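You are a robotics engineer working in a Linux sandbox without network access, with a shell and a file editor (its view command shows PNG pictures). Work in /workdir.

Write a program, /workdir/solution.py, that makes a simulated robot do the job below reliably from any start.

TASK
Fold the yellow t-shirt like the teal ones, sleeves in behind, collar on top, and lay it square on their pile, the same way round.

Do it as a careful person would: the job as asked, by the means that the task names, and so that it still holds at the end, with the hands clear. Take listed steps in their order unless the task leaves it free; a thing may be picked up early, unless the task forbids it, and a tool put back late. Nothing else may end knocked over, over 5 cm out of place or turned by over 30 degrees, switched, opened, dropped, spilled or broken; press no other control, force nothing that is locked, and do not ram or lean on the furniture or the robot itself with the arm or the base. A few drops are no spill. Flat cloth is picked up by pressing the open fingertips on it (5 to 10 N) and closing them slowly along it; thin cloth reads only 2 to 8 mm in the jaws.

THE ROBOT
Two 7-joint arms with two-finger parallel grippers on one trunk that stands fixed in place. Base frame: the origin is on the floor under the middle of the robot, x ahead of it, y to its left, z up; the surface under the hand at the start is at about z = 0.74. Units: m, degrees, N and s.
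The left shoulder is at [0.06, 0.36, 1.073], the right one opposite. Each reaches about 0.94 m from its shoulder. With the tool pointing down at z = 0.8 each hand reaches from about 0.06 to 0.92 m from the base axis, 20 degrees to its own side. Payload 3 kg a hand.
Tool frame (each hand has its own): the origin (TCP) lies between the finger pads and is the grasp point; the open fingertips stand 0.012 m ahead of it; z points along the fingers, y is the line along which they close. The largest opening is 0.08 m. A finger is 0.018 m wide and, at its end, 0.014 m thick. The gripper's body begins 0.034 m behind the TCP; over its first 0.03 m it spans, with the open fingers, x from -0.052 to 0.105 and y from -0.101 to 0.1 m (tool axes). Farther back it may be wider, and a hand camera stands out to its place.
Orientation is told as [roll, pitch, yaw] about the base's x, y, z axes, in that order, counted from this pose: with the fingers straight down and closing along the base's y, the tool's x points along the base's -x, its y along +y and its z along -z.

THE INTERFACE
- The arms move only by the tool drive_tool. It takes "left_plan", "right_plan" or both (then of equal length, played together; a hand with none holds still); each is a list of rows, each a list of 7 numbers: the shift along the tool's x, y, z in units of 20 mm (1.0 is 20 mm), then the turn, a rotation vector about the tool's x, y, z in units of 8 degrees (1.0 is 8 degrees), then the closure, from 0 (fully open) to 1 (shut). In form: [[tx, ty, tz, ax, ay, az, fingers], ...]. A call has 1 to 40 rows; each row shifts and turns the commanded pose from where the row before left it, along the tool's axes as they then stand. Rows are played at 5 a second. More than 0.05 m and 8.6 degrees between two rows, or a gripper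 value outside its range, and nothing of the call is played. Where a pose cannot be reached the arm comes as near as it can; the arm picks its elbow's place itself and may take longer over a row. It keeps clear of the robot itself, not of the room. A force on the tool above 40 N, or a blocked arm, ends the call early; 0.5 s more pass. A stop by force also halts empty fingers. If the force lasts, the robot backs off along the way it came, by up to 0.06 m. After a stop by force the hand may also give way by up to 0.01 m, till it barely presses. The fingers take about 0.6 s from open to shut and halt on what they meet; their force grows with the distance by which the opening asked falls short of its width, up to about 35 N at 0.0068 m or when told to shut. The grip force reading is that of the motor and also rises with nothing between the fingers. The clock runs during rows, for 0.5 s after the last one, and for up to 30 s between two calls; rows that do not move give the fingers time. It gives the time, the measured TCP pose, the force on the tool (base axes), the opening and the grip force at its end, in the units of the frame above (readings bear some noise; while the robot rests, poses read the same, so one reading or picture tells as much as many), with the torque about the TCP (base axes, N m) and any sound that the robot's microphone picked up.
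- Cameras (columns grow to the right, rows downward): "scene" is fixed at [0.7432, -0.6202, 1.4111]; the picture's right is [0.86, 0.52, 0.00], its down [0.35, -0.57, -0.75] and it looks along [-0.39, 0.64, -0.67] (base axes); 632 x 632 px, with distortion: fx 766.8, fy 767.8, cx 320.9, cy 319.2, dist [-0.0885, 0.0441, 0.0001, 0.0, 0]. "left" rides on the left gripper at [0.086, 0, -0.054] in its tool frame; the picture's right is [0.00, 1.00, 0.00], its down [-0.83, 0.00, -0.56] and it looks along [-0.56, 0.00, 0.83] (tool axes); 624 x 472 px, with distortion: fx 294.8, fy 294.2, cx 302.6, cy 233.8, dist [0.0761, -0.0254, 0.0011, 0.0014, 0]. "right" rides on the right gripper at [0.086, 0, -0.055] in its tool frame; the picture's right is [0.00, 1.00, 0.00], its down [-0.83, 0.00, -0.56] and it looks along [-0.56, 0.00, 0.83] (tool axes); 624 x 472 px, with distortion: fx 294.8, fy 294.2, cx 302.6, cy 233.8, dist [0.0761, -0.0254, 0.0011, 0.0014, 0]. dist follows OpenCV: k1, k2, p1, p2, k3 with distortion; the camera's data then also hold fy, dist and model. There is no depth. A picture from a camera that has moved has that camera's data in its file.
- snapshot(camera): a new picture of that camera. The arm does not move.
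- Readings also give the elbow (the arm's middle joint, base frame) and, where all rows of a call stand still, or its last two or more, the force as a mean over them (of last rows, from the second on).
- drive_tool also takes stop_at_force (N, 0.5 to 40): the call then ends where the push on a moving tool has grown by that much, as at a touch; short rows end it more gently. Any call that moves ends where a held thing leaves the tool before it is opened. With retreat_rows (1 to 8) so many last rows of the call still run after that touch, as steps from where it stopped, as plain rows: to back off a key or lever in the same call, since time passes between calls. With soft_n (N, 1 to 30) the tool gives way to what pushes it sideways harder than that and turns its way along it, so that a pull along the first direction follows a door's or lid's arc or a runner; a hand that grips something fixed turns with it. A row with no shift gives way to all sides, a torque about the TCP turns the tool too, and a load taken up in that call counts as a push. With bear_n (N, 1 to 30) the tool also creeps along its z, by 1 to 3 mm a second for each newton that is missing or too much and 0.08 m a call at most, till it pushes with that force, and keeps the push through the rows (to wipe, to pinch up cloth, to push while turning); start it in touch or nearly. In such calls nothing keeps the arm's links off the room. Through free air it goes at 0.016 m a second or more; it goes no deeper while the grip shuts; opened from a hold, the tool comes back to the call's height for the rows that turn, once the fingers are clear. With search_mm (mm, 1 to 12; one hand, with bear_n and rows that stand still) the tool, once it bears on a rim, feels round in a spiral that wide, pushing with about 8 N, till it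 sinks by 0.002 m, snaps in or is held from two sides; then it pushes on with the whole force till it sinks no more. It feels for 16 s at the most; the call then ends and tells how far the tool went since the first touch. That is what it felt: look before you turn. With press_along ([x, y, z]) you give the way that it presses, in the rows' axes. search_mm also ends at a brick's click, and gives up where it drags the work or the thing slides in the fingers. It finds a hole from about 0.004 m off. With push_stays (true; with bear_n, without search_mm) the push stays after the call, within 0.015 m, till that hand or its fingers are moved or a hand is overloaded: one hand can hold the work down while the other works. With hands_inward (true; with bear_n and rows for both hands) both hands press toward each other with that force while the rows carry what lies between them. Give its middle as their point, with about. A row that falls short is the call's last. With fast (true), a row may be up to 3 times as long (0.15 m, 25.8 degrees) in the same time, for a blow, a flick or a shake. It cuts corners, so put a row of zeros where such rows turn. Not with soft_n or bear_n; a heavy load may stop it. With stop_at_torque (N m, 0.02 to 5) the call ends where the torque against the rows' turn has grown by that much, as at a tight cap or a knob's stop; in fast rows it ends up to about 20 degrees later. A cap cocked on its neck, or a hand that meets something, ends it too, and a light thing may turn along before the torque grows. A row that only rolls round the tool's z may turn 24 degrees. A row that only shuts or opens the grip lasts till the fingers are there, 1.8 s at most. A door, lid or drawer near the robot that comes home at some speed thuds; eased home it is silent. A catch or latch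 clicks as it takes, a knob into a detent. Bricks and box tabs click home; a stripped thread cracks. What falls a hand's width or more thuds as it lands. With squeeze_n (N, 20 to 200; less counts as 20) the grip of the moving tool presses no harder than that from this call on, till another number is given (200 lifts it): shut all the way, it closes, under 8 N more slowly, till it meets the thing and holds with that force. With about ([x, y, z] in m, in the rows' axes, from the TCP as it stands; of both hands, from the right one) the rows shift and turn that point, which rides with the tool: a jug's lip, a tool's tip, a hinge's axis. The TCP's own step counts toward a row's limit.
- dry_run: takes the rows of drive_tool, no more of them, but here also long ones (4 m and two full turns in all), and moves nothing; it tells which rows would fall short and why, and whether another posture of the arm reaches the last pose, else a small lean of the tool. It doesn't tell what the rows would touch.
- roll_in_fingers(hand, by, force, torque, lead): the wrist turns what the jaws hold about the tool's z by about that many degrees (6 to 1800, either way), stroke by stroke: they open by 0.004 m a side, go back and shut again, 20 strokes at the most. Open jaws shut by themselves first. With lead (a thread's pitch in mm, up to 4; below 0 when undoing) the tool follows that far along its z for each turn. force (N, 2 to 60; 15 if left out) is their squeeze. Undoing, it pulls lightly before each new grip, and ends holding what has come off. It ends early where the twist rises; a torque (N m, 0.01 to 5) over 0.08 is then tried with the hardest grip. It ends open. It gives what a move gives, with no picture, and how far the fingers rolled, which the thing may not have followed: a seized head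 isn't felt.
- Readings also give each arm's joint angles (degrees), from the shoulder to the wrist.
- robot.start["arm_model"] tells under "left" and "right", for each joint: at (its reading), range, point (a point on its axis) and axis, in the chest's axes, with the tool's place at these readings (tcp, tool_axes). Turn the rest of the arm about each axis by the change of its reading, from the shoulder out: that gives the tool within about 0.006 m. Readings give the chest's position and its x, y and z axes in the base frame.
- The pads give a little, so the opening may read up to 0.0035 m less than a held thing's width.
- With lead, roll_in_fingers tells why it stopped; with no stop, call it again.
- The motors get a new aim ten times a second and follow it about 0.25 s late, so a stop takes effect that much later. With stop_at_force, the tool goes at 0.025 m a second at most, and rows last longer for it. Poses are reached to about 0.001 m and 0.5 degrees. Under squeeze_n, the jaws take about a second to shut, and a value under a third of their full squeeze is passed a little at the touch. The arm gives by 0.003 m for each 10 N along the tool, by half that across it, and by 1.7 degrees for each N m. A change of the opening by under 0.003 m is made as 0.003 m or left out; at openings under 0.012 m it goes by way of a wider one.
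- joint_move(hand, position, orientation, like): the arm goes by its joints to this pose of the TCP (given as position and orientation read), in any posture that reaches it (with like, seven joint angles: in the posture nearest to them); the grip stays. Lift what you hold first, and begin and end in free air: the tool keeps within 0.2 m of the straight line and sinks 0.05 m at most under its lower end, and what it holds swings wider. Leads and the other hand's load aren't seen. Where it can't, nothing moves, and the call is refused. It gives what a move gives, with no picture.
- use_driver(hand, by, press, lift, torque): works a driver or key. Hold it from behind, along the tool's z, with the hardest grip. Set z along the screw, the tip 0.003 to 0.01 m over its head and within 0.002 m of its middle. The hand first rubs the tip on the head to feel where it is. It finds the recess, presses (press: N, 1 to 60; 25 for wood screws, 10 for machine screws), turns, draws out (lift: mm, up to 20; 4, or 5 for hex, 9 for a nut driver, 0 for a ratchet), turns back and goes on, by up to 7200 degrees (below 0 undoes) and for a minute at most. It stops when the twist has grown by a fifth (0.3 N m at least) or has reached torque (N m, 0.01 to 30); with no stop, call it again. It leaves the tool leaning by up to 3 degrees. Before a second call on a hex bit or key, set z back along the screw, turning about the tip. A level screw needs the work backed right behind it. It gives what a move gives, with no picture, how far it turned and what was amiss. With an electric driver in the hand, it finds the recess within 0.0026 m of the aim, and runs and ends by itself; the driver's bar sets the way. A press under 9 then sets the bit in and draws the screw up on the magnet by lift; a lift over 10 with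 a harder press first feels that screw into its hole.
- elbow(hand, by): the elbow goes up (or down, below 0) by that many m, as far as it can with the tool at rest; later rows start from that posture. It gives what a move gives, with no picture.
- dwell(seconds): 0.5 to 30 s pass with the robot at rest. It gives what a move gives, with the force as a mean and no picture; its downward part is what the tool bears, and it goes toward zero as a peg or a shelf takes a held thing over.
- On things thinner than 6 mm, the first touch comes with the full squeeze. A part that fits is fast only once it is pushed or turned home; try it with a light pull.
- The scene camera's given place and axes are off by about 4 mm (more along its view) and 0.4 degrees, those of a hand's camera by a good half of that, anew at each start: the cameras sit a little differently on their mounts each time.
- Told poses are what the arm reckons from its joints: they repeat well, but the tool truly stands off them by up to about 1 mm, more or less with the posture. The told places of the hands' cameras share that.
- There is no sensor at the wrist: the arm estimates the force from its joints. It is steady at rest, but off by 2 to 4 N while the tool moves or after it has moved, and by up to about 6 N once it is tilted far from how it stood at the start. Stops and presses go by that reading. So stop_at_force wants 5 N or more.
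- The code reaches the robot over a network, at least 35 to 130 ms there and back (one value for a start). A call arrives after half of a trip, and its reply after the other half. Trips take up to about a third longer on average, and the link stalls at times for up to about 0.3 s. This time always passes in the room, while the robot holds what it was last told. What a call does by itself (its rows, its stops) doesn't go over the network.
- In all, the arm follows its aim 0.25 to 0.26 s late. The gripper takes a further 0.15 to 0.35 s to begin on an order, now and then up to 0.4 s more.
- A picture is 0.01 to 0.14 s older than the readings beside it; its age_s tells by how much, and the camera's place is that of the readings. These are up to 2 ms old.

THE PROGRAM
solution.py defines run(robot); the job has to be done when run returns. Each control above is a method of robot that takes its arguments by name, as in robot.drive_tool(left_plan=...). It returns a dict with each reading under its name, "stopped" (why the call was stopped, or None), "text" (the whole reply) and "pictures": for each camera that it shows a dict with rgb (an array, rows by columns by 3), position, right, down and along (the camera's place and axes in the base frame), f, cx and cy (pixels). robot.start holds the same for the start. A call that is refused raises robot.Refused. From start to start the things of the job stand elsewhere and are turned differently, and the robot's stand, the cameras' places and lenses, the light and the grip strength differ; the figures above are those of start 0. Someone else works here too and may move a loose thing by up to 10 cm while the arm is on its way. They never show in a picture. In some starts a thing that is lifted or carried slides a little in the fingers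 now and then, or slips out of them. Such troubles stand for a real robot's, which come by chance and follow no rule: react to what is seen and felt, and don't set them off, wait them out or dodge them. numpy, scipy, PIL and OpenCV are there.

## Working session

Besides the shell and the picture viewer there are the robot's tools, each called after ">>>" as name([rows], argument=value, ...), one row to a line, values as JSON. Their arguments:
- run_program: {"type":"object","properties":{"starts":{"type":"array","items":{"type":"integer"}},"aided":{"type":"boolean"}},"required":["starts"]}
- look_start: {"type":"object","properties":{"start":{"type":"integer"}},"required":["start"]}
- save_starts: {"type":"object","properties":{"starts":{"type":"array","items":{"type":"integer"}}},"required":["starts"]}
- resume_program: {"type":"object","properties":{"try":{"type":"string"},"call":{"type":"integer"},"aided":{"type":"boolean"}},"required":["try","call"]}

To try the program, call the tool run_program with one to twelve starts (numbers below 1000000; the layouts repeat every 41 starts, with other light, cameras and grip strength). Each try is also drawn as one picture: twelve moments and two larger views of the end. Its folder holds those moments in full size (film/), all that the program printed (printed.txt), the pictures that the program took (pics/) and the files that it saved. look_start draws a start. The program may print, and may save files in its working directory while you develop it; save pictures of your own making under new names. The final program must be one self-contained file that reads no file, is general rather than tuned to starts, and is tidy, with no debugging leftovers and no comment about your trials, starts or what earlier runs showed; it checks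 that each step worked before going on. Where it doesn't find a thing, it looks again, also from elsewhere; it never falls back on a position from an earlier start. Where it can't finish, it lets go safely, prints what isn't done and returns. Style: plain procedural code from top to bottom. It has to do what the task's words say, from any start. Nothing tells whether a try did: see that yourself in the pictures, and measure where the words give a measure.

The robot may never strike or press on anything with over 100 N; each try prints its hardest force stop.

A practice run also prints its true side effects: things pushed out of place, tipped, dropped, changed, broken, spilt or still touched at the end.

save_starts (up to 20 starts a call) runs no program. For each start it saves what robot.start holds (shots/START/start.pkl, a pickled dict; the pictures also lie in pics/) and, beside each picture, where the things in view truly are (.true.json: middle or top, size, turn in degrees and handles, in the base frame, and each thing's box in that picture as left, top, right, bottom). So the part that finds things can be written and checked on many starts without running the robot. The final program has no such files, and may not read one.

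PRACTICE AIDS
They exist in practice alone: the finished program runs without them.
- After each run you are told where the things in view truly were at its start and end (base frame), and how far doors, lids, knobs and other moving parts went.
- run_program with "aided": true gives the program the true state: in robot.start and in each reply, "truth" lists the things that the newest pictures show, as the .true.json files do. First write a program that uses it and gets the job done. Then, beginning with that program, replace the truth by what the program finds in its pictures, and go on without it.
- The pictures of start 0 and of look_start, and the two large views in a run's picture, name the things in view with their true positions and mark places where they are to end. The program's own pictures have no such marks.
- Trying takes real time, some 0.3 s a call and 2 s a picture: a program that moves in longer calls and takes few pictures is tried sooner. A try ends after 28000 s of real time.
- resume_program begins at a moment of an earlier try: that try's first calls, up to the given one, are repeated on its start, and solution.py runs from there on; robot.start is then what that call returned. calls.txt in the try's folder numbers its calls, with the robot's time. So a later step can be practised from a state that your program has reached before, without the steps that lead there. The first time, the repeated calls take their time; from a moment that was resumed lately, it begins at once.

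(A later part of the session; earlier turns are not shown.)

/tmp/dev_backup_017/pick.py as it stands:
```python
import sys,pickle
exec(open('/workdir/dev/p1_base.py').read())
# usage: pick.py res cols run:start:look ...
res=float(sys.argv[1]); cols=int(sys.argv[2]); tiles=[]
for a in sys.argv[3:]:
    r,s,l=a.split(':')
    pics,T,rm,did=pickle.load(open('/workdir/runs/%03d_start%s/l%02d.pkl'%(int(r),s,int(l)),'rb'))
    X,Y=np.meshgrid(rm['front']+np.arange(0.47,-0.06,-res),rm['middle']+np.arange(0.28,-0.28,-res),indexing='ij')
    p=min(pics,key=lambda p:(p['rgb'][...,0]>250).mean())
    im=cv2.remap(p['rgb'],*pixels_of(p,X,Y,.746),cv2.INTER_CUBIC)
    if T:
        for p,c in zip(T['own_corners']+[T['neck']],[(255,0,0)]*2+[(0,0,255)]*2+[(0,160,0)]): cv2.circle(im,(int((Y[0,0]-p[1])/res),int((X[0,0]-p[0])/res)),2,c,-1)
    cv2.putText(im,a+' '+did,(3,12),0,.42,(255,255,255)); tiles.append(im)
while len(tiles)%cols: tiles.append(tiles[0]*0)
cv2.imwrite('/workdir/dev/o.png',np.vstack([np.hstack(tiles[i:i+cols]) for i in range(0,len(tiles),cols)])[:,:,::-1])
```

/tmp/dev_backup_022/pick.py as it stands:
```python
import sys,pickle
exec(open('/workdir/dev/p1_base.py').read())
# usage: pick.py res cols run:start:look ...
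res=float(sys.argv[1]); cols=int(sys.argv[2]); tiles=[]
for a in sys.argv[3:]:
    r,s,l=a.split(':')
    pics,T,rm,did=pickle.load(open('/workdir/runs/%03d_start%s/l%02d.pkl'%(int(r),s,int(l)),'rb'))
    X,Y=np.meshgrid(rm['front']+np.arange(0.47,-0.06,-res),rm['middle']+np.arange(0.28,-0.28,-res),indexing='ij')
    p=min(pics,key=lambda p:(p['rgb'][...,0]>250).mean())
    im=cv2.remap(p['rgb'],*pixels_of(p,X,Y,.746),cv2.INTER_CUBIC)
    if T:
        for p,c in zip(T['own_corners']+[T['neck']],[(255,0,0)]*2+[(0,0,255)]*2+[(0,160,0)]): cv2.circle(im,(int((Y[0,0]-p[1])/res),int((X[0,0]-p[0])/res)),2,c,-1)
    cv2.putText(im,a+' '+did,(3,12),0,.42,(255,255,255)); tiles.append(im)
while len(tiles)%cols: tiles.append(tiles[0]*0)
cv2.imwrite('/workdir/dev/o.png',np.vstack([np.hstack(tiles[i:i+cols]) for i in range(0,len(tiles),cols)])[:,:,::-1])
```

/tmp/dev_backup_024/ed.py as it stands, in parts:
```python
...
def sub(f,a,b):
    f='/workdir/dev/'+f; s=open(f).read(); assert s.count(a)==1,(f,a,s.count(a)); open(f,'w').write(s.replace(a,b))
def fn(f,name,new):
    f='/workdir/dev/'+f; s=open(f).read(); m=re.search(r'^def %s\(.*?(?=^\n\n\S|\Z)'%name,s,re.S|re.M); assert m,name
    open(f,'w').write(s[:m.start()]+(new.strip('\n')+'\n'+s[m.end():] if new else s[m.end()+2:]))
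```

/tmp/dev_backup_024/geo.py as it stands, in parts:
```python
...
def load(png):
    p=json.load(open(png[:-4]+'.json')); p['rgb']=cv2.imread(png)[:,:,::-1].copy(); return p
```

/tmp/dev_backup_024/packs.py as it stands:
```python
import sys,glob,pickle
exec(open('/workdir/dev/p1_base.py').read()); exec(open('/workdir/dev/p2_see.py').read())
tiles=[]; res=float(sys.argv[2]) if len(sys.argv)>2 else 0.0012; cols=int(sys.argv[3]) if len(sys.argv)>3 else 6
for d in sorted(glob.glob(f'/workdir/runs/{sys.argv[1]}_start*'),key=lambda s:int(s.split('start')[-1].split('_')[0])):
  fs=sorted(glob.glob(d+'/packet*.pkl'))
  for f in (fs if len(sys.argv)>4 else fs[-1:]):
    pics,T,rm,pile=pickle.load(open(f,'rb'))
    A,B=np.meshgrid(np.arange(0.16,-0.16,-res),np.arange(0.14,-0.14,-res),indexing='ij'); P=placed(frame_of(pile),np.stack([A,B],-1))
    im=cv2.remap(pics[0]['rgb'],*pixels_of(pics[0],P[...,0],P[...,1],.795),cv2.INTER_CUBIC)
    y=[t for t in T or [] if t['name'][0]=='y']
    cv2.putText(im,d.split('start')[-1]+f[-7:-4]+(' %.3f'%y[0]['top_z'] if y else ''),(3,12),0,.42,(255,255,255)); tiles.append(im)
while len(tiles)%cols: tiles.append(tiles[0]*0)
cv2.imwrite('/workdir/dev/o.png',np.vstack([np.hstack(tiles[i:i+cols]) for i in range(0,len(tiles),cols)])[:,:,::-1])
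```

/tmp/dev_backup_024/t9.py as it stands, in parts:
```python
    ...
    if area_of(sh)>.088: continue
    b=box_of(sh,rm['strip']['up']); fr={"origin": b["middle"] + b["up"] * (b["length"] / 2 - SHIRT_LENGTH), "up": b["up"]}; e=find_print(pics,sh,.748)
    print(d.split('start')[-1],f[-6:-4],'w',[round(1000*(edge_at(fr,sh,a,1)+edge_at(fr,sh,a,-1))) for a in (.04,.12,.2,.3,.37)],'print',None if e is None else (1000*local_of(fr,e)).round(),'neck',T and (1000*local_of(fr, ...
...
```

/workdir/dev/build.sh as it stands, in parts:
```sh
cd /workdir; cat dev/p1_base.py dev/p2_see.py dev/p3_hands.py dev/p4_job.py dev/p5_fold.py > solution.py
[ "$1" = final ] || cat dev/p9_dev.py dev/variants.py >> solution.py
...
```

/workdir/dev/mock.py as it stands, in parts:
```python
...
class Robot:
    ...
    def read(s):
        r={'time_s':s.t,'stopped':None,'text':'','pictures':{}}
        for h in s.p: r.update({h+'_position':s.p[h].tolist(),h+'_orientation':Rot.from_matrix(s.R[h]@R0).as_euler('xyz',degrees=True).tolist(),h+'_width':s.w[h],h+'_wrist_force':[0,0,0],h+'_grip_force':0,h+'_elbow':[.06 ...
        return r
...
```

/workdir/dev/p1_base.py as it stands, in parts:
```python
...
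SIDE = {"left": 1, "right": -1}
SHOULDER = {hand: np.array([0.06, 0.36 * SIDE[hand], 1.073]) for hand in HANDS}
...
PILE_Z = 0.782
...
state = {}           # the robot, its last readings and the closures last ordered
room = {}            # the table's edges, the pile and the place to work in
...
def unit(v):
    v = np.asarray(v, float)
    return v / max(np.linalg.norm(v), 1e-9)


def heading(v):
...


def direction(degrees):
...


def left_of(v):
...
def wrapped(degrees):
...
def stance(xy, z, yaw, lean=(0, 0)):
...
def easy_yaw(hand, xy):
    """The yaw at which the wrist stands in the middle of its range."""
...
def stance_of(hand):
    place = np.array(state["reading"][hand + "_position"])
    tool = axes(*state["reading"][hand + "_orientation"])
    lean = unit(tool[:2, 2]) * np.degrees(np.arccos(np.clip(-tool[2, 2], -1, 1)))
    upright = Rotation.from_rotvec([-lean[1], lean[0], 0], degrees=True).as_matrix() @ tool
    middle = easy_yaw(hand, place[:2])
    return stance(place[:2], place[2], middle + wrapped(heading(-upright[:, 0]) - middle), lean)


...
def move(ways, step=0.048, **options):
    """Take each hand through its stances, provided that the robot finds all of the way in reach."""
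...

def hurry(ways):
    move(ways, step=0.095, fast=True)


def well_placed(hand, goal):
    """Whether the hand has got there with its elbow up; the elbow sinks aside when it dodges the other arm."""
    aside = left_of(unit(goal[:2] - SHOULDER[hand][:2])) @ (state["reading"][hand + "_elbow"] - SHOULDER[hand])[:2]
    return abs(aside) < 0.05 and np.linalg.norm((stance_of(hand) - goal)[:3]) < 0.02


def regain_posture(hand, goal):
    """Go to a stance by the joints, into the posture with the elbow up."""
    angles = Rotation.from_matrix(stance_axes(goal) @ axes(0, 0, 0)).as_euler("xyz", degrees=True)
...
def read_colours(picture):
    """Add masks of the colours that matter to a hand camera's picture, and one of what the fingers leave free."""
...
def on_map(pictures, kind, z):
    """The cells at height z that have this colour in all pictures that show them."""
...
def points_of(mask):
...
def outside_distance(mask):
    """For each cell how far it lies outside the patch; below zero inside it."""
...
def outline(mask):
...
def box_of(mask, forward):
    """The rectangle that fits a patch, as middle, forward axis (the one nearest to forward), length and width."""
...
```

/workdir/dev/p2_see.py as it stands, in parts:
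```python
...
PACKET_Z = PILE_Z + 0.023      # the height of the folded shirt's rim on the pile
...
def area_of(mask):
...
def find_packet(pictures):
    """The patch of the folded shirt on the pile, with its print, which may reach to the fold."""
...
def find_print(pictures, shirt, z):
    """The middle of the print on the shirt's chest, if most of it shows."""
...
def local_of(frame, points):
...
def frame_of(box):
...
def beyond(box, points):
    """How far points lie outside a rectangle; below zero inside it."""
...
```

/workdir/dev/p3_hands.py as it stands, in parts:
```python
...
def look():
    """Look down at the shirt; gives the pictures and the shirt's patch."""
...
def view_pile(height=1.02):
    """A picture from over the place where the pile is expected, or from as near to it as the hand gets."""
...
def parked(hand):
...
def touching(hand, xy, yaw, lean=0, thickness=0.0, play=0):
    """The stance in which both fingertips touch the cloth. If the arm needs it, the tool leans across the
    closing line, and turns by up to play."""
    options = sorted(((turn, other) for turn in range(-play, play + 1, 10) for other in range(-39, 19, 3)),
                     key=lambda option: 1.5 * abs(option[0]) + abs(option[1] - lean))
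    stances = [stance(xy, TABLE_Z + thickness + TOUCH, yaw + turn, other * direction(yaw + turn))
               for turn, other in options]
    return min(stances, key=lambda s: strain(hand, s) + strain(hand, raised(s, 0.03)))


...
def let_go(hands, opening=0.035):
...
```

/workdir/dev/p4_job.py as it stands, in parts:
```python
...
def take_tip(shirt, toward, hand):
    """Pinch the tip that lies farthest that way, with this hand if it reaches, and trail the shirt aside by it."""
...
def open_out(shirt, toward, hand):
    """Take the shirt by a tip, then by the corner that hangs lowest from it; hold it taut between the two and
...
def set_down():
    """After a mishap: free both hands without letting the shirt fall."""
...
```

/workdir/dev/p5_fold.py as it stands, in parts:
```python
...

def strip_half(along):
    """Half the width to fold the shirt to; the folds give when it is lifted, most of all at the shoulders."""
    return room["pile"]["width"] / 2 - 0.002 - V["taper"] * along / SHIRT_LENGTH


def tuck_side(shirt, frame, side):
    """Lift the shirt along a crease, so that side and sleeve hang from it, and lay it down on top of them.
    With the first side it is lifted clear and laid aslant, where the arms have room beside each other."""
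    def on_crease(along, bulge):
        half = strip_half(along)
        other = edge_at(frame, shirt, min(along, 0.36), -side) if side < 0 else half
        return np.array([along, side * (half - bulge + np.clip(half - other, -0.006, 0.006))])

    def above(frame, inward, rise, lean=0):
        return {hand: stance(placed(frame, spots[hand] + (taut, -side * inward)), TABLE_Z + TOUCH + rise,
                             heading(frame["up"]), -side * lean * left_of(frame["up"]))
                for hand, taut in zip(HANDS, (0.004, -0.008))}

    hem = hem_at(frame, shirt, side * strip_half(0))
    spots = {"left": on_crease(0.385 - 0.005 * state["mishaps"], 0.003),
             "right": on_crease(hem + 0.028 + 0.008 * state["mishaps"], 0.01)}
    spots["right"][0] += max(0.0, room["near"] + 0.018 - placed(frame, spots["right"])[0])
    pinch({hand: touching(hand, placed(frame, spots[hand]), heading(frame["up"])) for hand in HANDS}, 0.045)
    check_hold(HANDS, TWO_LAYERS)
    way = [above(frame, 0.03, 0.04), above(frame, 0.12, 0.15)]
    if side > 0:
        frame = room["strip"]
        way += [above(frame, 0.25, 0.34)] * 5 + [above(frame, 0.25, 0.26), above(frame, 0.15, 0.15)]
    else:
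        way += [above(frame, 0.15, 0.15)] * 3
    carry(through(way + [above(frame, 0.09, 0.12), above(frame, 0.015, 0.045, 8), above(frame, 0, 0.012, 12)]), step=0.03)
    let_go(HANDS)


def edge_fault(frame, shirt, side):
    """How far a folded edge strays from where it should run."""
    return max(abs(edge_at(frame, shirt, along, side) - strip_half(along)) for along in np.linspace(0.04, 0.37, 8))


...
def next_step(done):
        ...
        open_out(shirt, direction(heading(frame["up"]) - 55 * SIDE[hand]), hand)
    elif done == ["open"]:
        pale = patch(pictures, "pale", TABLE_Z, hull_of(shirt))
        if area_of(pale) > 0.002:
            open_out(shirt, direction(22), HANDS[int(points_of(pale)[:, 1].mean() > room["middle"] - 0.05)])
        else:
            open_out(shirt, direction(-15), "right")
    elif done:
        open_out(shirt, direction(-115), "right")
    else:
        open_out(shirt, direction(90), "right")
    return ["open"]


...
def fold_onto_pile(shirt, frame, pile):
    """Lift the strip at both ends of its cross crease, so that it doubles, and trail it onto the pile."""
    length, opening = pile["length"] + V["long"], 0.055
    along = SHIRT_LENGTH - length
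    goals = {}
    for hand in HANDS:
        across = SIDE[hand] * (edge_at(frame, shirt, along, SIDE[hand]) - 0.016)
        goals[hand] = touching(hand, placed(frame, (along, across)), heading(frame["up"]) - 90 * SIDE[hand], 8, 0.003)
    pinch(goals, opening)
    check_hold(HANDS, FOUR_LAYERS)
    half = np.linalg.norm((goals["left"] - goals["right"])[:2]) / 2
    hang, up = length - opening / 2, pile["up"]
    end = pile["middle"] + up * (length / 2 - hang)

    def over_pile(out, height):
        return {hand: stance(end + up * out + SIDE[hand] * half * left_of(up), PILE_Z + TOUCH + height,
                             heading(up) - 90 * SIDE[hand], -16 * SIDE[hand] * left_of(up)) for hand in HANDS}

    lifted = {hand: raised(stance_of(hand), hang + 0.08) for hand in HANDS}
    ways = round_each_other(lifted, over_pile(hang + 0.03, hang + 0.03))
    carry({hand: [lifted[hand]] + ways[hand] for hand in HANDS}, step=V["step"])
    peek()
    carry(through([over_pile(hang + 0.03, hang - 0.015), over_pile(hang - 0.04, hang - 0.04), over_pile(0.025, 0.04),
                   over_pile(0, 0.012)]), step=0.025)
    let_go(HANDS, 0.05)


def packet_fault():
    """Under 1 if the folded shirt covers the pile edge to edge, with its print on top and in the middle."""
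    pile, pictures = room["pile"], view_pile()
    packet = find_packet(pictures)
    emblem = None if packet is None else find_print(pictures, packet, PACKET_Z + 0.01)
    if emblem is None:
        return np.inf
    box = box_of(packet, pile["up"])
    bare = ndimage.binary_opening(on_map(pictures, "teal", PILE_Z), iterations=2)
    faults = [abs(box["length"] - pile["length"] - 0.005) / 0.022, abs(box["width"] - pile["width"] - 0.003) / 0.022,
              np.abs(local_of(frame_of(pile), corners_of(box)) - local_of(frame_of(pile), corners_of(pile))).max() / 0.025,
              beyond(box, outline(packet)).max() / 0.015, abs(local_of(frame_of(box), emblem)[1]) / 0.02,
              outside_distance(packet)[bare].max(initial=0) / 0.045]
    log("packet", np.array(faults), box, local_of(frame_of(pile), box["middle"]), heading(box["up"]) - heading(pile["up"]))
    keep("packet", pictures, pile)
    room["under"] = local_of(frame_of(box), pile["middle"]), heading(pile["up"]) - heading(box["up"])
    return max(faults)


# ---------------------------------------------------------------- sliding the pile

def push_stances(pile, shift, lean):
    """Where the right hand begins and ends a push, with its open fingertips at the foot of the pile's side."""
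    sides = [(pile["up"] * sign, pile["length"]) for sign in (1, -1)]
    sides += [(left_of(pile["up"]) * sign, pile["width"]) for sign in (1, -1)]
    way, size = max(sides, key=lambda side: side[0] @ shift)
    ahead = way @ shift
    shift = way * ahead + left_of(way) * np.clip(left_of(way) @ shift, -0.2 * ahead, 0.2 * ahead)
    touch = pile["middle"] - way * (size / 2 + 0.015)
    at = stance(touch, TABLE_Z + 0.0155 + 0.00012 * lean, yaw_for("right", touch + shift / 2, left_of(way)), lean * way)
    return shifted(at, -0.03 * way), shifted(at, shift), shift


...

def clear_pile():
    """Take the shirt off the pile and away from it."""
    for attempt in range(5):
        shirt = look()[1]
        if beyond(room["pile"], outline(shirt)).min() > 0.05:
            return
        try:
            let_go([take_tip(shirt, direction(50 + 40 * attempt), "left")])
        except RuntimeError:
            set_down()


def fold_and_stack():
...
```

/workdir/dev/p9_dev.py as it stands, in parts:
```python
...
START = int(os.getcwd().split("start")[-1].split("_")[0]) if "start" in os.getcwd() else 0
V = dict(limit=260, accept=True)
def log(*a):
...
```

```bash
cd /workdir; sed -i "s/rm\['strip'\]\['up'\]/rm.get('strip',rm.get('flat',{'up':direction(0)}))['up']/" dev/t9.py; python3 dev/t9.py 022 | grep -B1 "packet" | cut -c1-120; grep -h END runs/022_start{1,26,31,39,5}/log.txt; grep -A28 "^def fold_onto_pile" /tmp/dev_backup_022/p5_fold.py; python3 dev/packs.py 022 0.001 5
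```

```text
1 05 w [168, 174, 181, 174, 170] print [263.   5.] neck [410.   4.] top 0.771
    packet L [95, 99, 102, 99] R [95, 98, 97, 94] ends [-114.  113.] neck [114.   6.]
    packet L [93, 96, 98, 99] R [95, 97, 96, 93] ends [-115.  113.] neck [114.   8.]
--
26 06 w [154, 166, 170, 174, 170] print [264.   4.] neck [420.   2.] top 0.766
    packet L [87, 91, 96, 91] R [80, 85, 87, 85] ends [-108.  111.] neck [106.   4.]
    packet L [86, 91, 93, 88] R [81, 86, 87, 84] ends [-109.  112.] neck [108.   4.]
31 06 w [168, 164, 170, 168, 168] print [266.  -3.] neck [410.   0.] top 0.773
    packet L [85, 92, 97, 93] R [80, 90, 94, 92] ends [-103.  111.] neck [107.  -0.]
    packet L [83, 93, 96, 91] R [83, 93, 95, 92] ends [-104.  112.] neck [108.   1.]
39 08 w [154, 166, 170, 166, 160] print [267.  -4.] neck [403.   3.] top 0.776
    packet L [87, 92, 102, 99] R [85, 100, 102, 102] ends [-106.  112.] neck [112.   7.]
    packet L [88, 95, 97, 97] R [87, 100, 100, 65] ends [-111.  110.] neck [115.   6.]
5 06 w [160, 162, 159, 165, 166] print [268.   1.] neck [412.  -1.] top 0.769
    packet L [77, 84, 87, 85] R [79, 92, 96, 99] ends [-102.  114.] neck [111.  -3.]
    packet L [79, 86, 88, 83] R [79, 92, 96, 99] ends [-101.  116.] neck [113.  -3.]
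256.0 END {'limit': 320, 'accept': True, 'narrow': 0.004, 'long': 0.018, 'first': ((0, 1), 'right')}
321.8 END {'limit': 320, 'accept': True, 'narrow': 0.004, 'long': 0.018, 'first': ((0, -1), 'left')}
286.5 END {'limit': 320, 'accept': True, 'narrow': 0.004, 'long': 0.018, 'first': ((0, 1), 'right')}
281.9 END {'limit': 320, 'accept': True, 'narrow': 0.004, 'long': 0.018, 'first': ((0, -1), 'left')}
315.5 END {'limit': 320, 'accept': True, 'narrow': 0.004, 'long': 0.018, 'first': ((0, -1), 'left')}
def fold_onto_pile(shirt, frame, pile):
    """Lift the strip at both ends of its cross crease, so that it doubles, and trail it onto the pile."""
    length, opening = pile["length"] + V["long"], 0.055
    along = SHIRT_LENGTH - length
    goals = {}
    for hand in HANDS:
        across = SIDE[hand] * (edge_at(frame, shirt, along, SIDE[hand]) - 0.016)
        goals[hand] = touching(hand, placed(frame, (along, across)), heading(frame["up"]) - 90 * SIDE[hand], 6, 0.003)
    pinch(goals, opening)
    check_hold(HANDS, FOUR_LAYERS)
    half = np.linalg.norm((goals["left"] - goals["right"])[:2]) / 2
    hang, up = length - opening / 2, pile["up"]
    end = pile["middle"] + up * (length / 2 - hang)

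    def over_pile(out, height):
        return {hand: stance(end + up * out + SIDE[hand] * half * left_of(up), PILE_Z + TOUCH + height,
                             heading(up) - 90 * SIDE[hand], -16 * SIDE[hand] * left_of(up)) for hand in HANDS}

    lifted = {hand: raised(stance_of(hand), hang + 0.08) for hand in HANDS}
    carry(through([lifted, over_pile(hang + 0.03, hang + 0.03)]), step=0.03)
    peek()
    carry(through([over_pile(hang + 0.03, hang - 0.015), over_pile(hang - 0.04, hang - 0.04), over_pile(0.025, 0.04),
                   over_pile(0, 0.012)]), step=0.025)
    let_go(HANDS, 0.05)


def lies_neatly(pile):
    """Whether the folded shirt covers the pile edge to edge, with its print on top and in the middle."""
    pictures = view_pile()
```

View /workdir/dev/o.png

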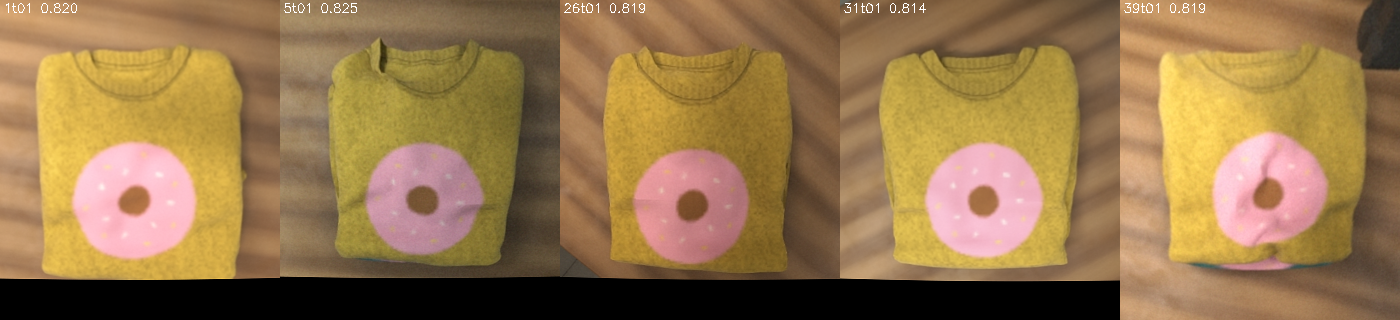

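```bash
cd /workdir; python3 dev/pick.py 0.002 4 025:12:5 025:12:6 024:12:4 024:12:5 024:17:3 024:17:4 024:28:3 024:28:5; grep -A4 -E "LOOK 6" runs/025_start12/log.txt | cut -c1-100;  grep -A4 -E "LOOK 5" runs/024_start12/log.txt | cut -c1-100; awk '$1>=237 && $1<=262' runs/025_start12/log.txt | cut -c1-200
```

```text
264.5 LOOK 6 (0.783, 0.68)
264.5 strip [0.296 3.255 3.074 5.921] 0.265
264.5 area 0.0987 [0.678 0.148] ['open', 'shoulders', 'tuck']
264.5 flat 1 [0.538 0.703 0.159 0.435 1.442] [ 0.26  -0.003]
264.5 flat 0 [2.438 3.836 4.787 2.193 0.   ] [0.236 0.077]
198.2 LOOK 5 (0.768, 0.68)
198.2 strip [0.202 1.265 1.884 4.278] 0.2256
198.2 area 0.0999 [0.676 0.14 ] ['open', 'shoulders', 'tuck']
198.2 flat 1 [0.533 0.297 0.686 0.585 1.054] [ 0.262 -0.011]
198.2 flat 0 [3.352 3.485 0.608 0.489 0.   ] [0.264 0.01 ]
237.5     5 fast l [0.578 0.221 1.17 ] [-0. -8.  0.] w79.8 F[ 0. -1.  1.] r [ 0.58 -0.12  1.17] [-0. -8.  0.] w79.5 F[2. 1. 1.] 
237.5 LOOK 5 (0.775, 0.89)
237.5 strip [0.019 0.255 4.901 9.184] 0.2967
237.5 area 0.1313 [0.734 0.045] ['open', 'shoulders']
237.5 flat 1 [0.52  0.342 0.165 0.179 4.764] [0.259 0.002]
237.5 flat 0 [0.942 0.693 0.625 0.104 0.   ] [0.262 0.01 ]
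237.5 == tuck_side
241.0     9 fast l [0.848 0.124 0.759] [ 7. 14.  2.] w44.8 F[1. 1. 1.] r [0.489 0.081 0.761] [ 7. -0. -0.] w44.5 F[ 0.  2. -1.] 
251.7     18 bear_n l [0.851 0.124 0.758] [ 7. 15.  2.] w3.9 F[ 1. -2.  8.] r [0.489 0.082 0.756] [ 8. -0. -0.] w3.6 F[1. 1. 7.] 
260.0     37 l [0.734 0.268 0.762] [40.  7. -9.] w3.9 F[-0. -2.  3.] r [0.448 0.029 0.762] [40.  8. -9.] w2.8 F[ 0. -0. -1.] 
262.0     3 l [0.727 0.275 0.811] [40.  7. -9.] w34.7 F[ 0. -0.  1.] r [0.441 0.036 0.811] [40.  8. -9.] w35.0 F[-2.  1.  0.] 
```

View /workdir/dev/o.png

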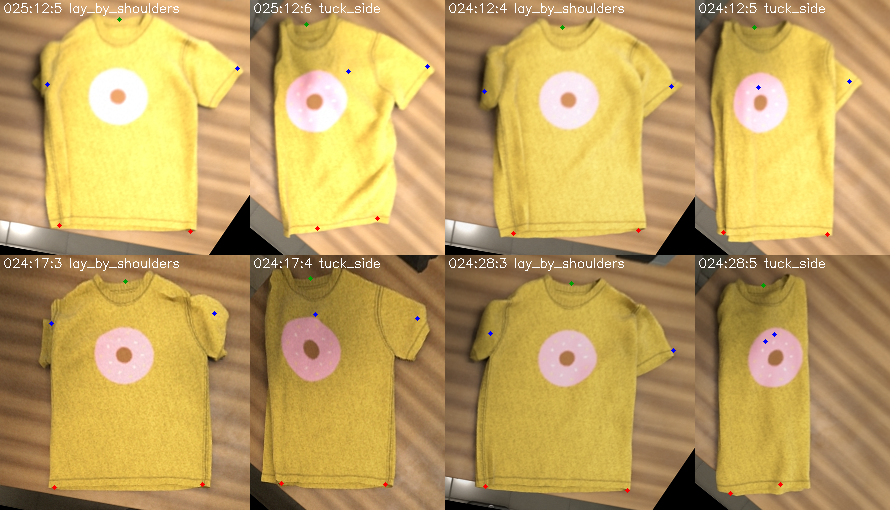

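```bash
cd /workdir; python3 - <<'EOF'
import pickle,glob
s=pickle.load(open(sorted(glob.glob('shots/*/start.pkl'))[0],'rb'))
for h in ('left','right'):
    m=s['arm_model'][h]; print([j['range'] for j in (m['joints'] if 'joints' in m else m.values()) if isinstance(j,dict)], s[h+'_joint angles'], s[h+'_position'], s[h+'_orientation'])
EOF
cat > /tmp/e.py <<'EOF'
exec(open('/workdir/dev/ed.py').read())
fn('p5_fold.py','strip_half','''
def strip_half():
    """Half the width to fold the shirt to; the folds give a little when it is lifted."""
    return room["pile"]["width"] / 2 - 0.0045
''')
sub('p5_fold.py','half = strip_half(along)','half = strip_half()')
sub('p5_fold.py','strip_half(0)','strip_half()')
sub('p5_fold.py','side) - strip_half(along)) for along','side) - strip_half()) for along')
sub('p5_fold.py','state["mishaps"], 0.003),','state["mishaps"], 0.004),')
sub('p5_fold.py','state["mishaps"], 0.01)}','state["mishaps"], 0.011)}')
sub('p5_fold.py','step=V["step"]','step=0.03')
sub('p5_fold.py','V["long"]','0.017')
sub('p5_fold.py','''    half = np.linalg.norm((goals["left"] - goals["right"])[:2]) / 2
''','''    half = np.linalg.norm((goals["left"] - goals["right"])[:2]) / 2 + V["spread"]
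''')
sub('p5_fold.py','open_out(shirt, direction(-115), "right")','open_out(shirt, direction(135 if emblem is None else -115), "right")')
sub('p1_base.py','''    middle = easy_yaw(hand, place[:2])
    return stance(place[:2], place[2], middle + wrapped(heading(-upright[:, 0]) - middle), lean)''',
'''    rough = heading(place - SHOULDER[hand]) + SIDE[hand] * state["reading"][hand + "_joint angles"][6]
    return stance(place[:2], place[2], rough + wrapped(heading(-upright[:, 0]) - rough), lean)''')
sub('p3_hands.py','''               for turn, other in options]
''','''               for turn, other in options if turn == 0 or abs(yaw + turn - easy_yaw(hand, xy)) < 150]
''')
fn('p1_base.py','hurry','''
def hurry(ways):
    """A quick move through free air, with a still row at its end to settle in."""
    move({hand: way + way[-1:] for hand, way in ways.items()}, step=0.095, fast=True)
''')
sub('p5_fold.py','TABLE_Z + 0.0155 +','TABLE_Z + 0.0165 +')
fn('p1_base.py','well_placed','''
def well_placed(hand, goal):
    """Whether the hand has got there, with its elbow up unless it is parked; the elbow sinks aside when it
    dodges the other arm."""
    aside = left_of(unit(goal[:2] - SHOULDER[hand][:2])) @ (state["reading"][hand + "_elbow"] - SHOULDER[hand])[:2]
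    upright = abs(aside) < (0.15 if np.allclose(goal, parked(hand)) else 0.05)
    return upright and np.linalg.norm((stance_of(hand) - goal)[:3]) < 0.02
''')
fn('p5_fold.py','clear_pile','''
def clear_pile():
    """Take the shirt off the pile and away from it."""
    for toward in (90, 150, -90, 30, -150):
        shirt = look()[1]
        if beyond(room["pile"], outline(shirt)).min() > 0.01:
            return
        try:
            let_go([take_tip(shirt, direction(toward), "left")])
        except RuntimeError:
            set_down()
''')
fn('p5_fold.py','packet_fault','''
def packet_fault():
    """Under 1 if the folded shirt is square and covers the pile edge to edge, with its print on top in the middle."""
    frame, pictures = frame_of(room["pile"]), view_pile()
    packet = find_packet(pictures)
    emblem = None if packet is None else find_print(pictures, packet, PACKET_Z + 0.01)
    if emblem is None:
        return np.inf
    box = box_of(packet, frame["up"])
    room["under"] = local_of(frame_of(box), frame["origin"]), heading(frame["up"]) - heading(box["up"])
    size = np.array([room["pile"]["length"], room["pile"]["width"]]) + 0.008     # with the pile's rounded sides
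    cloth = local_of(frame, points_of(packet))
    edges = np.array([-cloth.min(0), cloth.max(0)])
    low, high = np.percentile(cloth, [5, 95], axis=0)
    jutting = np.abs(cloth - (low + high) / 2) - (high - low) / 2 / 0.9
    bare = ndimage.binary_opening(on_map(pictures, "teal", PILE_Z), iterations=2)
    faults = [np.abs(edges.sum(0) - size).max() / 0.021, np.abs(edges - size / 2).max() / 0.019, jutting.max() / 0.016,
              (1 - area_of(packet) / edges.sum(0).prod()) / 0.19, abs(local_of(frame_of(box), emblem)[1]) / 0.02,
              outside_distance(packet)[bare].max(initial=0) / 0.045]
    log("packet", np.array(faults))
    keep("packet", pictures, room["pile"])
    return max(faults)
''')
EOF
python3 /tmp/e.py; cat > dev/variants.py <<'EOF'
STARTS=[41,43,44,45,49,50,52,54,55,57,59,61]; K=STARTS.index(START) if START in STARTS else 0
V.update(limit=640, spread=(0.0,0.004)[K%2])
EOF
sed -i "s/h+'_joint angles':\[0\]\*7/h+'_joint angles':[0]*6+[-45]/" dev/mock.py
sh dev/build.sh; python3 dev/mock.py 12 006_start11/{survey,l0} 016_start28/l01 024_start30/{l03,l06} 022_start17/{l02,l03,l04,l05} | grep -E "==|trouble|packet|END|LIMIT|done|Error" | cut -c1-150 | head -14
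cat > dev/t12.py <<'EOF'
import pickle,glob,sys
for f in 'p1_base p2_see p3_hands p4_job p5_fold'.split(): exec(open('/workdir/dev/%s.py'%f).read())
np.set_printoptions(precision=2,suppress=True)
keep=lambda *a:0; log=lambda *a:print(*a[1:],end=' ')
for run in sys.argv[1:]:
 for d in sorted(glob.glob(f'/workdir/runs/{run}_start*')):
  for f in sorted(glob.glob(d+'/packet*.pkl')):
    pics,T,rm,pile=pickle.load(open(f,'rb')); room.update(rm,pile=pile); view_pile=lambda:[read_colours(q) for q in pics]
    print(d[-11:],f[-6:-4],round(packet_fault(),2))
EOF
python3 dev/t12.py 022 024
```

```text
[] [31.5, 1.3, 8.1, 119.4, -0.2, 59.2, 39.7] [0.4849, 0.0104, 1.0549] [0.0, 0.0, 0.1]
[] [-5.2, -16.0, 0.7, 139.1, 0.2, 57.0, -4.7] [0.5058, -0.3942, 1.0521] [0.0, 0.0, 0.1]
LIMIT
4.9 == open_out
39.6 == open_out
73.0 == lay_by_shoulders
89.7 == tuck_side
107.4 == tuck_side
123.4 == push_pile
133.4 == push_pile
143.4 == push_pile
153.4 == push_pile
165.1 == fold_onto_pile
192.2 == clear_pile
200.1 == push_pile
210.1 == push_pile
[0.95 0.54 0.42 0.46 0.26 0.  ] /022_start1 00 0.95
[0.67 0.39 0.47 0.41 0.33 0.  ] /022_start1 01 0.67
[0.13 0.31 0.53 0.57 0.26 0.  ] 022_start26 00 0.57
[0.05 0.12 0.48 0.5  0.3  0.  ] 022_start26 01 0.5
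[0.43 0.37 0.44 0.54 0.02 0.  ] 022_start31 00 0.54
[0.46 0.31 0.5  0.56 0.1  0.  ] 022_start31 01 0.56
[1.06 0.62 0.56 0.7  0.08 0.  ] 022_start39 00 1.06
[0.74 0.49 0.57 0.74 0.01 0.  ] 022_start39 01 0.74
[0.27 0.45 0.51 0.65 0.17 0.  ] /022_start5 00 0.65
[0.21 0.48 0.55 0.59 0.14 0.  ] /022_start5 01 0.59
[1.4  0.88 0.6  0.68 0.22 0.  ] /024_start1 00 1.4
[1.3  0.78 0.64 0.65 0.24 0.  ] /024_start1 01 1.3
[0.84 0.6  0.62 0.64 0.56 0.  ] 024_start12 00 0.84
[1.53 0.87 0.68 0.71 0.23 0.  ] 024_start17 00 1.53
[1.32 0.97 0.55 0.65 0.43 0.  ] 024_start17 01 1.32
[0.34 0.41 0.58 0.61 0.19 0.  ] 024_start26 00 0.61
[0.13 0.17 0.53 0.5  0.21 0.  ] 024_start26 01 0.53
[1.09 0.72 0.74 0.77 0.5  0.  ] 024_start39 00 1.09
[0.91 0.76 1.01 1.01 0.13 0.  ] 024_start39 01 1.01
```

>>> run_program(starts=[41,43,44,45,49,50,52,54,55,57,59,61], aided=true)

```text
start 41: the program ran to its end; ended at 555 s after 331 calls; force stops 0; side effects: none; picture: runs/026_start41/film.png
truly, at the start (base frame, m): yellow t-shirt middle [0.632, -0.176, 0.766], its own corners (two of the hem, then the upper outer ends) [[0.649, -0.185, 0.741], [0.623, -0.123, 0.741], [0.606, -0.084, 0.745], [0.688, -0.257, 0.741]], the middle of its top edge [0.647, -0.061, 0.741], 24% lying open; folded t-shirt middle [0.696, -0.6, 0.771], turned -63.0 degrees; folded t-shirt middle [0.703, -0.595, 0.75], turned -65.0 degrees
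truly, at the end (base frame, m): yellow t-shirt middle [0.696, -0.598, 0.796], its own corners (two of the hem, then the upper outer ends) [[0.762, -0.535, 0.79], [0.792, -0.583, 0.792], [0.703, -0.545, 0.795], [0.741, -0.58, 0.79]], the middle of its top edge [0.799, -0.558, 0.783], 27% lying open
The t-shirt lies folded on the pile.

start 43: the program ran to its end; ended at 320 s after 191 calls; force stops 0; side effects: none; picture: runs/026_start43/film.png
truly, at the start (base frame, m): yellow t-shirt middle [0.578, -0.135, 0.766], its own corners (two of the hem, then the upper outer ends) [[0.597, -0.136, 0.741], [0.547, -0.091, 0.741], [0.515, -0.064, 0.745], [0.664, -0.185, 0.741]], the middle of its top edge [0.542, -0.025, 0.741], 24% lying open; folded t-shirt middle [0.591, -0.584, 0.771], turned -99.0 degrees; folded t-shirt middle [0.601, -0.587, 0.75], turned -101.0 degrees
truly, at the end (base frame, m): yellow t-shirt middle [0.603, -0.588, 0.795], its own corners (two of the hem, then the upper outer ends) [[0.689, -0.56, 0.789], [0.677, -0.637, 0.787], [0.678, -0.564, 0.793], [0.655, -0.603, 0.801]], the middle of its top edge [0.712, -0.597, 0.774], 29% lying open; folded t-shirt middle [0.593, -0.58, 0.771], turned -94.0 degrees; folded t-shirt middle [0.601, -0.586, 0.75], turned -95.0 degrees
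The t-shirt lies folded on the pile.

start 44: the program ran to its end; ended at 319 s after 185 calls; force stops 0; side effects: none; picture: runs/026_start44/film.png
truly, at the start (base frame, m): yellow t-shirt middle [0.542, -0.107, 0.766], its own corners (two of the hem, then the upper outer ends) [[0.561, -0.106, 0.741], [0.506, -0.068, 0.741], [0.471, -0.045, 0.745], [0.633, -0.146, 0.741]], the middle of its top edge [0.493, -0.003, 0.741], 24% lying open; folded t-shirt middle [0.545, -0.551, 0.771], turned -98.0 degrees; folded t-shirt middle [0.555, -0.555, 0.75], turned -101.0 degrees
truly, at the end (base frame, m): yellow t-shirt middle [0.544, -0.545, 0.796], its own corners (two of the hem, then the upper outer ends) [[0.628, -0.489, 0.796], [0.617, -0.6, 0.789], [0.609, -0.542, 0.784], [0.593, -0.539, 0.786]], the middle of its top edge [0.66, -0.548, 0.783], 29% lying open; folded t-shirt middle [0.551, -0.547, 0.771], turned -98.0 degrees; folded t-shirt middle [0.56, -0.556, 0.75], turned -99.0 degrees
The t-shirt lies folded on the pile.

start 45: the program ran to its end; ended at 250 s after 154 calls; force stops 0; side effects: none; picture: runs/026_start45/film.png
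truly, at the start (base frame, m): yellow t-shirt middle [0.661, -0.113, 0.766], its own corners (two of the hem, then the upper outer ends) [[0.677, -0.123, 0.741], [0.655, -0.06, 0.741], [0.64, -0.02, 0.745], [0.712, -0.198, 0.741]], the middle of its top edge [0.682, 0.0, 0.741], 24% lying open; folded t-shirt middle [0.623, -0.37, 0.771], turned -81.0 degrees; folded t-shirt middle [0.634, -0.359, 0.75], turned -84.0 degrees
truly, at the end (base frame, m): yellow t-shirt middle [0.622, -0.375, 0.798], its own corners (two of the hem, then the upper outer ends) [[0.667, -0.316, 0.783], [0.708, -0.429, 0.787], [0.691, -0.344, 0.795], [0.667, -0.348, 0.81]], the middle of its top edge [0.738, -0.346, 0.778], 30% lying open; folded t-shirt middle [0.622, -0.373, 0.771], turned -80.0 degrees
The t-shirt lies folded on the pile.

start 49: the program ran to its end; ended at 642 s after 405 calls; force stops 0; side effects: child tee is still touched; picture: runs/026_start49/film.png
truly, at the start (base frame, m): yellow t-shirt middle [0.629, -0.168, 0.766], its own corners (two of the hem, then the upper outer ends) [[0.645, -0.178, 0.741], [0.623, -0.115, 0.741], [0.608, -0.075, 0.745], [0.68, -0.253, 0.741]], the middle of its top edge [0.651, -0.055, 0.741], 24% lying open; folded t-shirt middle [0.603, -0.42, 0.771], turned -69.0 degrees; folded t-shirt middle [0.612, -0.412, 0.75], turned -71.0 degrees
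truly, at the end (base frame, m): yellow t-shirt middle [0.478, 0.009, 0.758], its own corners (two of the hem, then the upper outer ends) [[0.477, 0.285, 0.817], [0.44, 0.053, 0.746], [0.43, -0.16, 0.741], [0.463, 0.025, 0.741]], the middle of its top edge [0.54, -0.148, 0.746], 35% lying open; folded t-shirt middle [0.61, -0.416, 0.75], turned -69.0 degrees; folded t-shirt middle [0.601, -0.418, 0.771], turned -69.0 degrees
LIMIT

start 50: the program ran to its end; ended at 643 s after 346 calls; force stops 0; side effects: child tee is still touched; picture: runs/026_start50/film.png
truly, at the start (base frame, m): yellow t-shirt middle [0.67, -0.261, 0.766], its own corners (two of the hem, then the upper outer ends) [[0.687, -0.27, 0.741], [0.658, -0.209, 0.741], [0.64, -0.171, 0.745], [0.729, -0.341, 0.741]], the middle of its top edge [0.68, -0.147, 0.741], 24% lying open; folded t-shirt middle [0.565, -0.649, 0.771], turned -80.0 degrees; folded t-shirt middle [0.576, -0.637, 0.75], turned -82.0 degrees
truly, at the end (base frame, m): yellow t-shirt middle [0.556, -0.645, 0.795], its own corners (two of the hem, then the upper outer ends) [[0.596, -0.573, 0.787], [0.64, -0.668, 0.787], [0.612, -0.588, 0.79], [0.62, -0.617, 0.784]], the middle of its top edge [0.675, -0.619, 0.783], 30% lying open; folded t-shirt middle [0.576, -0.637, 0.75], turned -81.0 degrees; folded t-shirt middle [0.564, -0.644, 0.771], turned -81.0 degrees
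LIMIT

start 52: the program ran to its end; ended at 298 s after 182 calls; force stops 0; side effects: none; picture: runs/026_start52/film.png
truly, at the start (base frame, m): yellow t-shirt middle [0.633, -0.02, 0.766], its own corners (two of the hem, then the upper outer ends) [[0.652, -0.02, 0.741], [0.601, 0.023, 0.741], [0.569, 0.05, 0.745], [0.72, -0.068, 0.741]], the middle of its top edge [0.595, 0.089, 0.741], 24% lying open; folded t-shirt middle [0.533, -0.407, 0.771], turned -110.0 degrees; folded t-shirt middle [0.543, -0.404, 0.75], turned -113.0 degrees
truly, at the end (base frame, m): yellow t-shirt middle [0.532, -0.409, 0.795], its own corners (two of the hem, then the upper outer ends) [[0.619, -0.37, 0.795], [0.596, -0.473, 0.786], [0.616, -0.421, 0.783], [0.588, -0.402, 0.804]], the middle of its top edge [0.64, -0.442, 0.783], 29% lying open; folded t-shirt middle [0.539, -0.404, 0.771], turned -110.0 degrees; folded t-shirt middle [0.545, -0.41, 0.75], turned -111.0 degrees
The t-shirt lies folded on the pile.

start 54: the program ran to its end; ended at 312 s after 187 calls; force stops 0; side effects: none; picture: runs/026_start54/film.png
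truly, at the start (base frame, m): yellow t-shirt middle [0.548, 0.059, 0.766], its own corners (two of the hem, then the upper outer ends) [[0.565, 0.05, 0.741], [0.539, 0.112, 0.741], [0.522, 0.151, 0.745], [0.603, -0.023, 0.741]], the middle of its top edge [0.564, 0.173, 0.741], 24% lying open; folded t-shirt middle [0.541, -0.403, 0.771], turned -67.0 degrees; folded t-shirt middle [0.549, -0.396, 0.75], turned -69.0 degrees
truly, at the end (base frame, m): yellow t-shirt middle [0.535, -0.408, 0.795], its own corners (two of the hem, then the upper outer ends) [[0.594, -0.34, 0.787], [0.628, -0.438, 0.789], [0.578, -0.347, 0.799], [0.551, -0.382, 0.807]], the middle of its top edge [0.645, -0.352, 0.781], 29% lying open; folded t-shirt middle [0.539, -0.401, 0.771], turned -65.0 degrees; folded t-shirt middle [0.549, -0.402, 0.75], turned -67.0 degrees
The t-shirt lies folded on the pile.

start 55: the program ran to its end; ended at 642 s after 365 calls; force stops 0; side effects: child tee is still touched; picture: runs/026_start55/film.png
truly, at the start (base frame, m): yellow t-shirt middle [0.565, -0.077, 0.766], its own corners (two of the hem, then the upper outer ends) [[0.582, -0.084, 0.741], [0.55, -0.026, 0.741], [0.529, 0.011, 0.745], [0.629, -0.153, 0.741]], the middle of its top edge [0.568, 0.038, 0.741], 24% lying open; folded t-shirt middle [0.652, -0.423, 0.771], turned -98.0 degrees; folded t-shirt middle [0.662, -0.427, 0.75], turned -101.0 degrees
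truly, at the end (base frame, m): yellow t-shirt middle [0.479, -0.001, 0.757], its own corners (two of the hem, then the upper outer ends) [[0.419, -0.13, 0.742], [0.467, -0.26, 0.806], [0.445, 0.024, 0.741], [0.431, 0.205, 0.749]], the middle of its top edge [0.553, 0.115, 0.742], 47% lying open; folded t-shirt middle [0.652, -0.423, 0.771], turned -101.0 degrees; folded t-shirt middle [0.66, -0.429, 0.75], turned -101.0 degrees
LIMIT

start 57: the program ran to its end; ended at 340 s after 215 calls; force stops 0; side effects: none; picture: runs/026_start57/film.png
truly, at the start (base frame, m): yellow t-shirt middle [0.485, 0.007, 0.766], its own corners (two of the hem, then the upper outer ends) [[0.499, -0.006, 0.741], [0.491, 0.061, 0.741], [0.485, 0.102, 0.745], [0.516, -0.087, 0.741]], the middle of its top edge [0.531, 0.113, 0.741], 24% lying open; folded t-shirt middle [0.575, -0.344, 0.771], turned -79.0 degrees; folded t-shirt middle [0.586, -0.332, 0.75], turned -81.0 degrees
truly, at the end (base frame, m): yellow t-shirt middle [0.566, -0.35, 0.796], its own corners (two of the hem, then the upper outer ends) [[0.617, -0.282, 0.791], [0.644, -0.397, 0.785], [0.626, -0.325, 0.8], [0.624, -0.312, 0.807]], the middle of its top edge [0.686, -0.323, 0.783], 31% lying open; folded t-shirt middle [0.575, -0.344, 0.771], turned -79.0 degrees; folded t-shirt middle [0.586, -0.332, 0.75], turned -81.0 degrees
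The t-shirt lies folded on the pile.

start 59: the program ran to its end; ended at 309 s after 183 calls; force stops 0; side effects: none; picture: runs/026_start59/film.png
truly, at the start (base frame, m): yellow t-shirt middle [0.525, -0.016, 0.766], its own corners (two of the hem, then the upper outer ends) [[0.542, -0.026, 0.741], [0.518, 0.037, 0.741], [0.503, 0.077, 0.745], [0.577, -0.1, 0.741]], the middle of its top edge [0.546, 0.097, 0.741], 24% lying open; folded t-shirt middle [0.546, -0.437, 0.771], turned -103.0 degrees; folded t-shirt middle [0.556, -0.438, 0.75], turned -106.0 degrees
truly, at the end (base frame, m): yellow t-shirt middle [0.541, -0.439, 0.795], its own corners (two of the hem, then the upper outer ends) [[0.645, -0.4, 0.788], [0.608, -0.505, 0.787], [0.609, -0.432, 0.803], [0.588, -0.468, 0.793]], the middle of its top edge [0.647, -0.469, 0.783], 29% lying open; folded t-shirt middle [0.548, -0.435, 0.771], turned -102.0 degrees; folded t-shirt middle [0.556, -0.444, 0.75], turned -103.0 degrees
The t-shirt lies folded on the pile.

start 61: the program ran to its end; ended at 245 s after 151 calls; force stops 0; side effects: none; picture: runs/026_start61/film.png
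truly, at the start (base frame, m): yellow t-shirt middle [0.536, -0.149, 0.766], its own corners (two of the hem, then the upper outer ends) [[0.55, -0.163, 0.741], [0.542, -0.096, 0.741], [0.537, -0.054, 0.745], [0.566, -0.244, 0.741]], the middle of its top edge [0.583, -0.044, 0.741], 24% lying open; folded t-shirt middle [0.574, -0.561, 0.771], turned -93.0 degrees; folded t-shirt middle [0.584, -0.561, 0.75], turned -95.0 degrees
truly, at the end (base frame, m): yellow t-shirt middle [0.584, -0.562, 0.794], its own corners (two of the hem, then the upper outer ends) [[0.68, -0.511, 0.788], [0.656, -0.622, 0.79], [0.654, -0.527, 0.794], [0.622, -0.598, 0.787]], the middle of its top edge [0.702, -0.548, 0.78], 29% lying open; folded t-shirt middle [0.585, -0.556, 0.771], turned -92.0 degrees; folded t-shirt middle [0.595, -0.562, 0.75], turned -93.0 degrees
The t-shirt lies folded on the pile.
```

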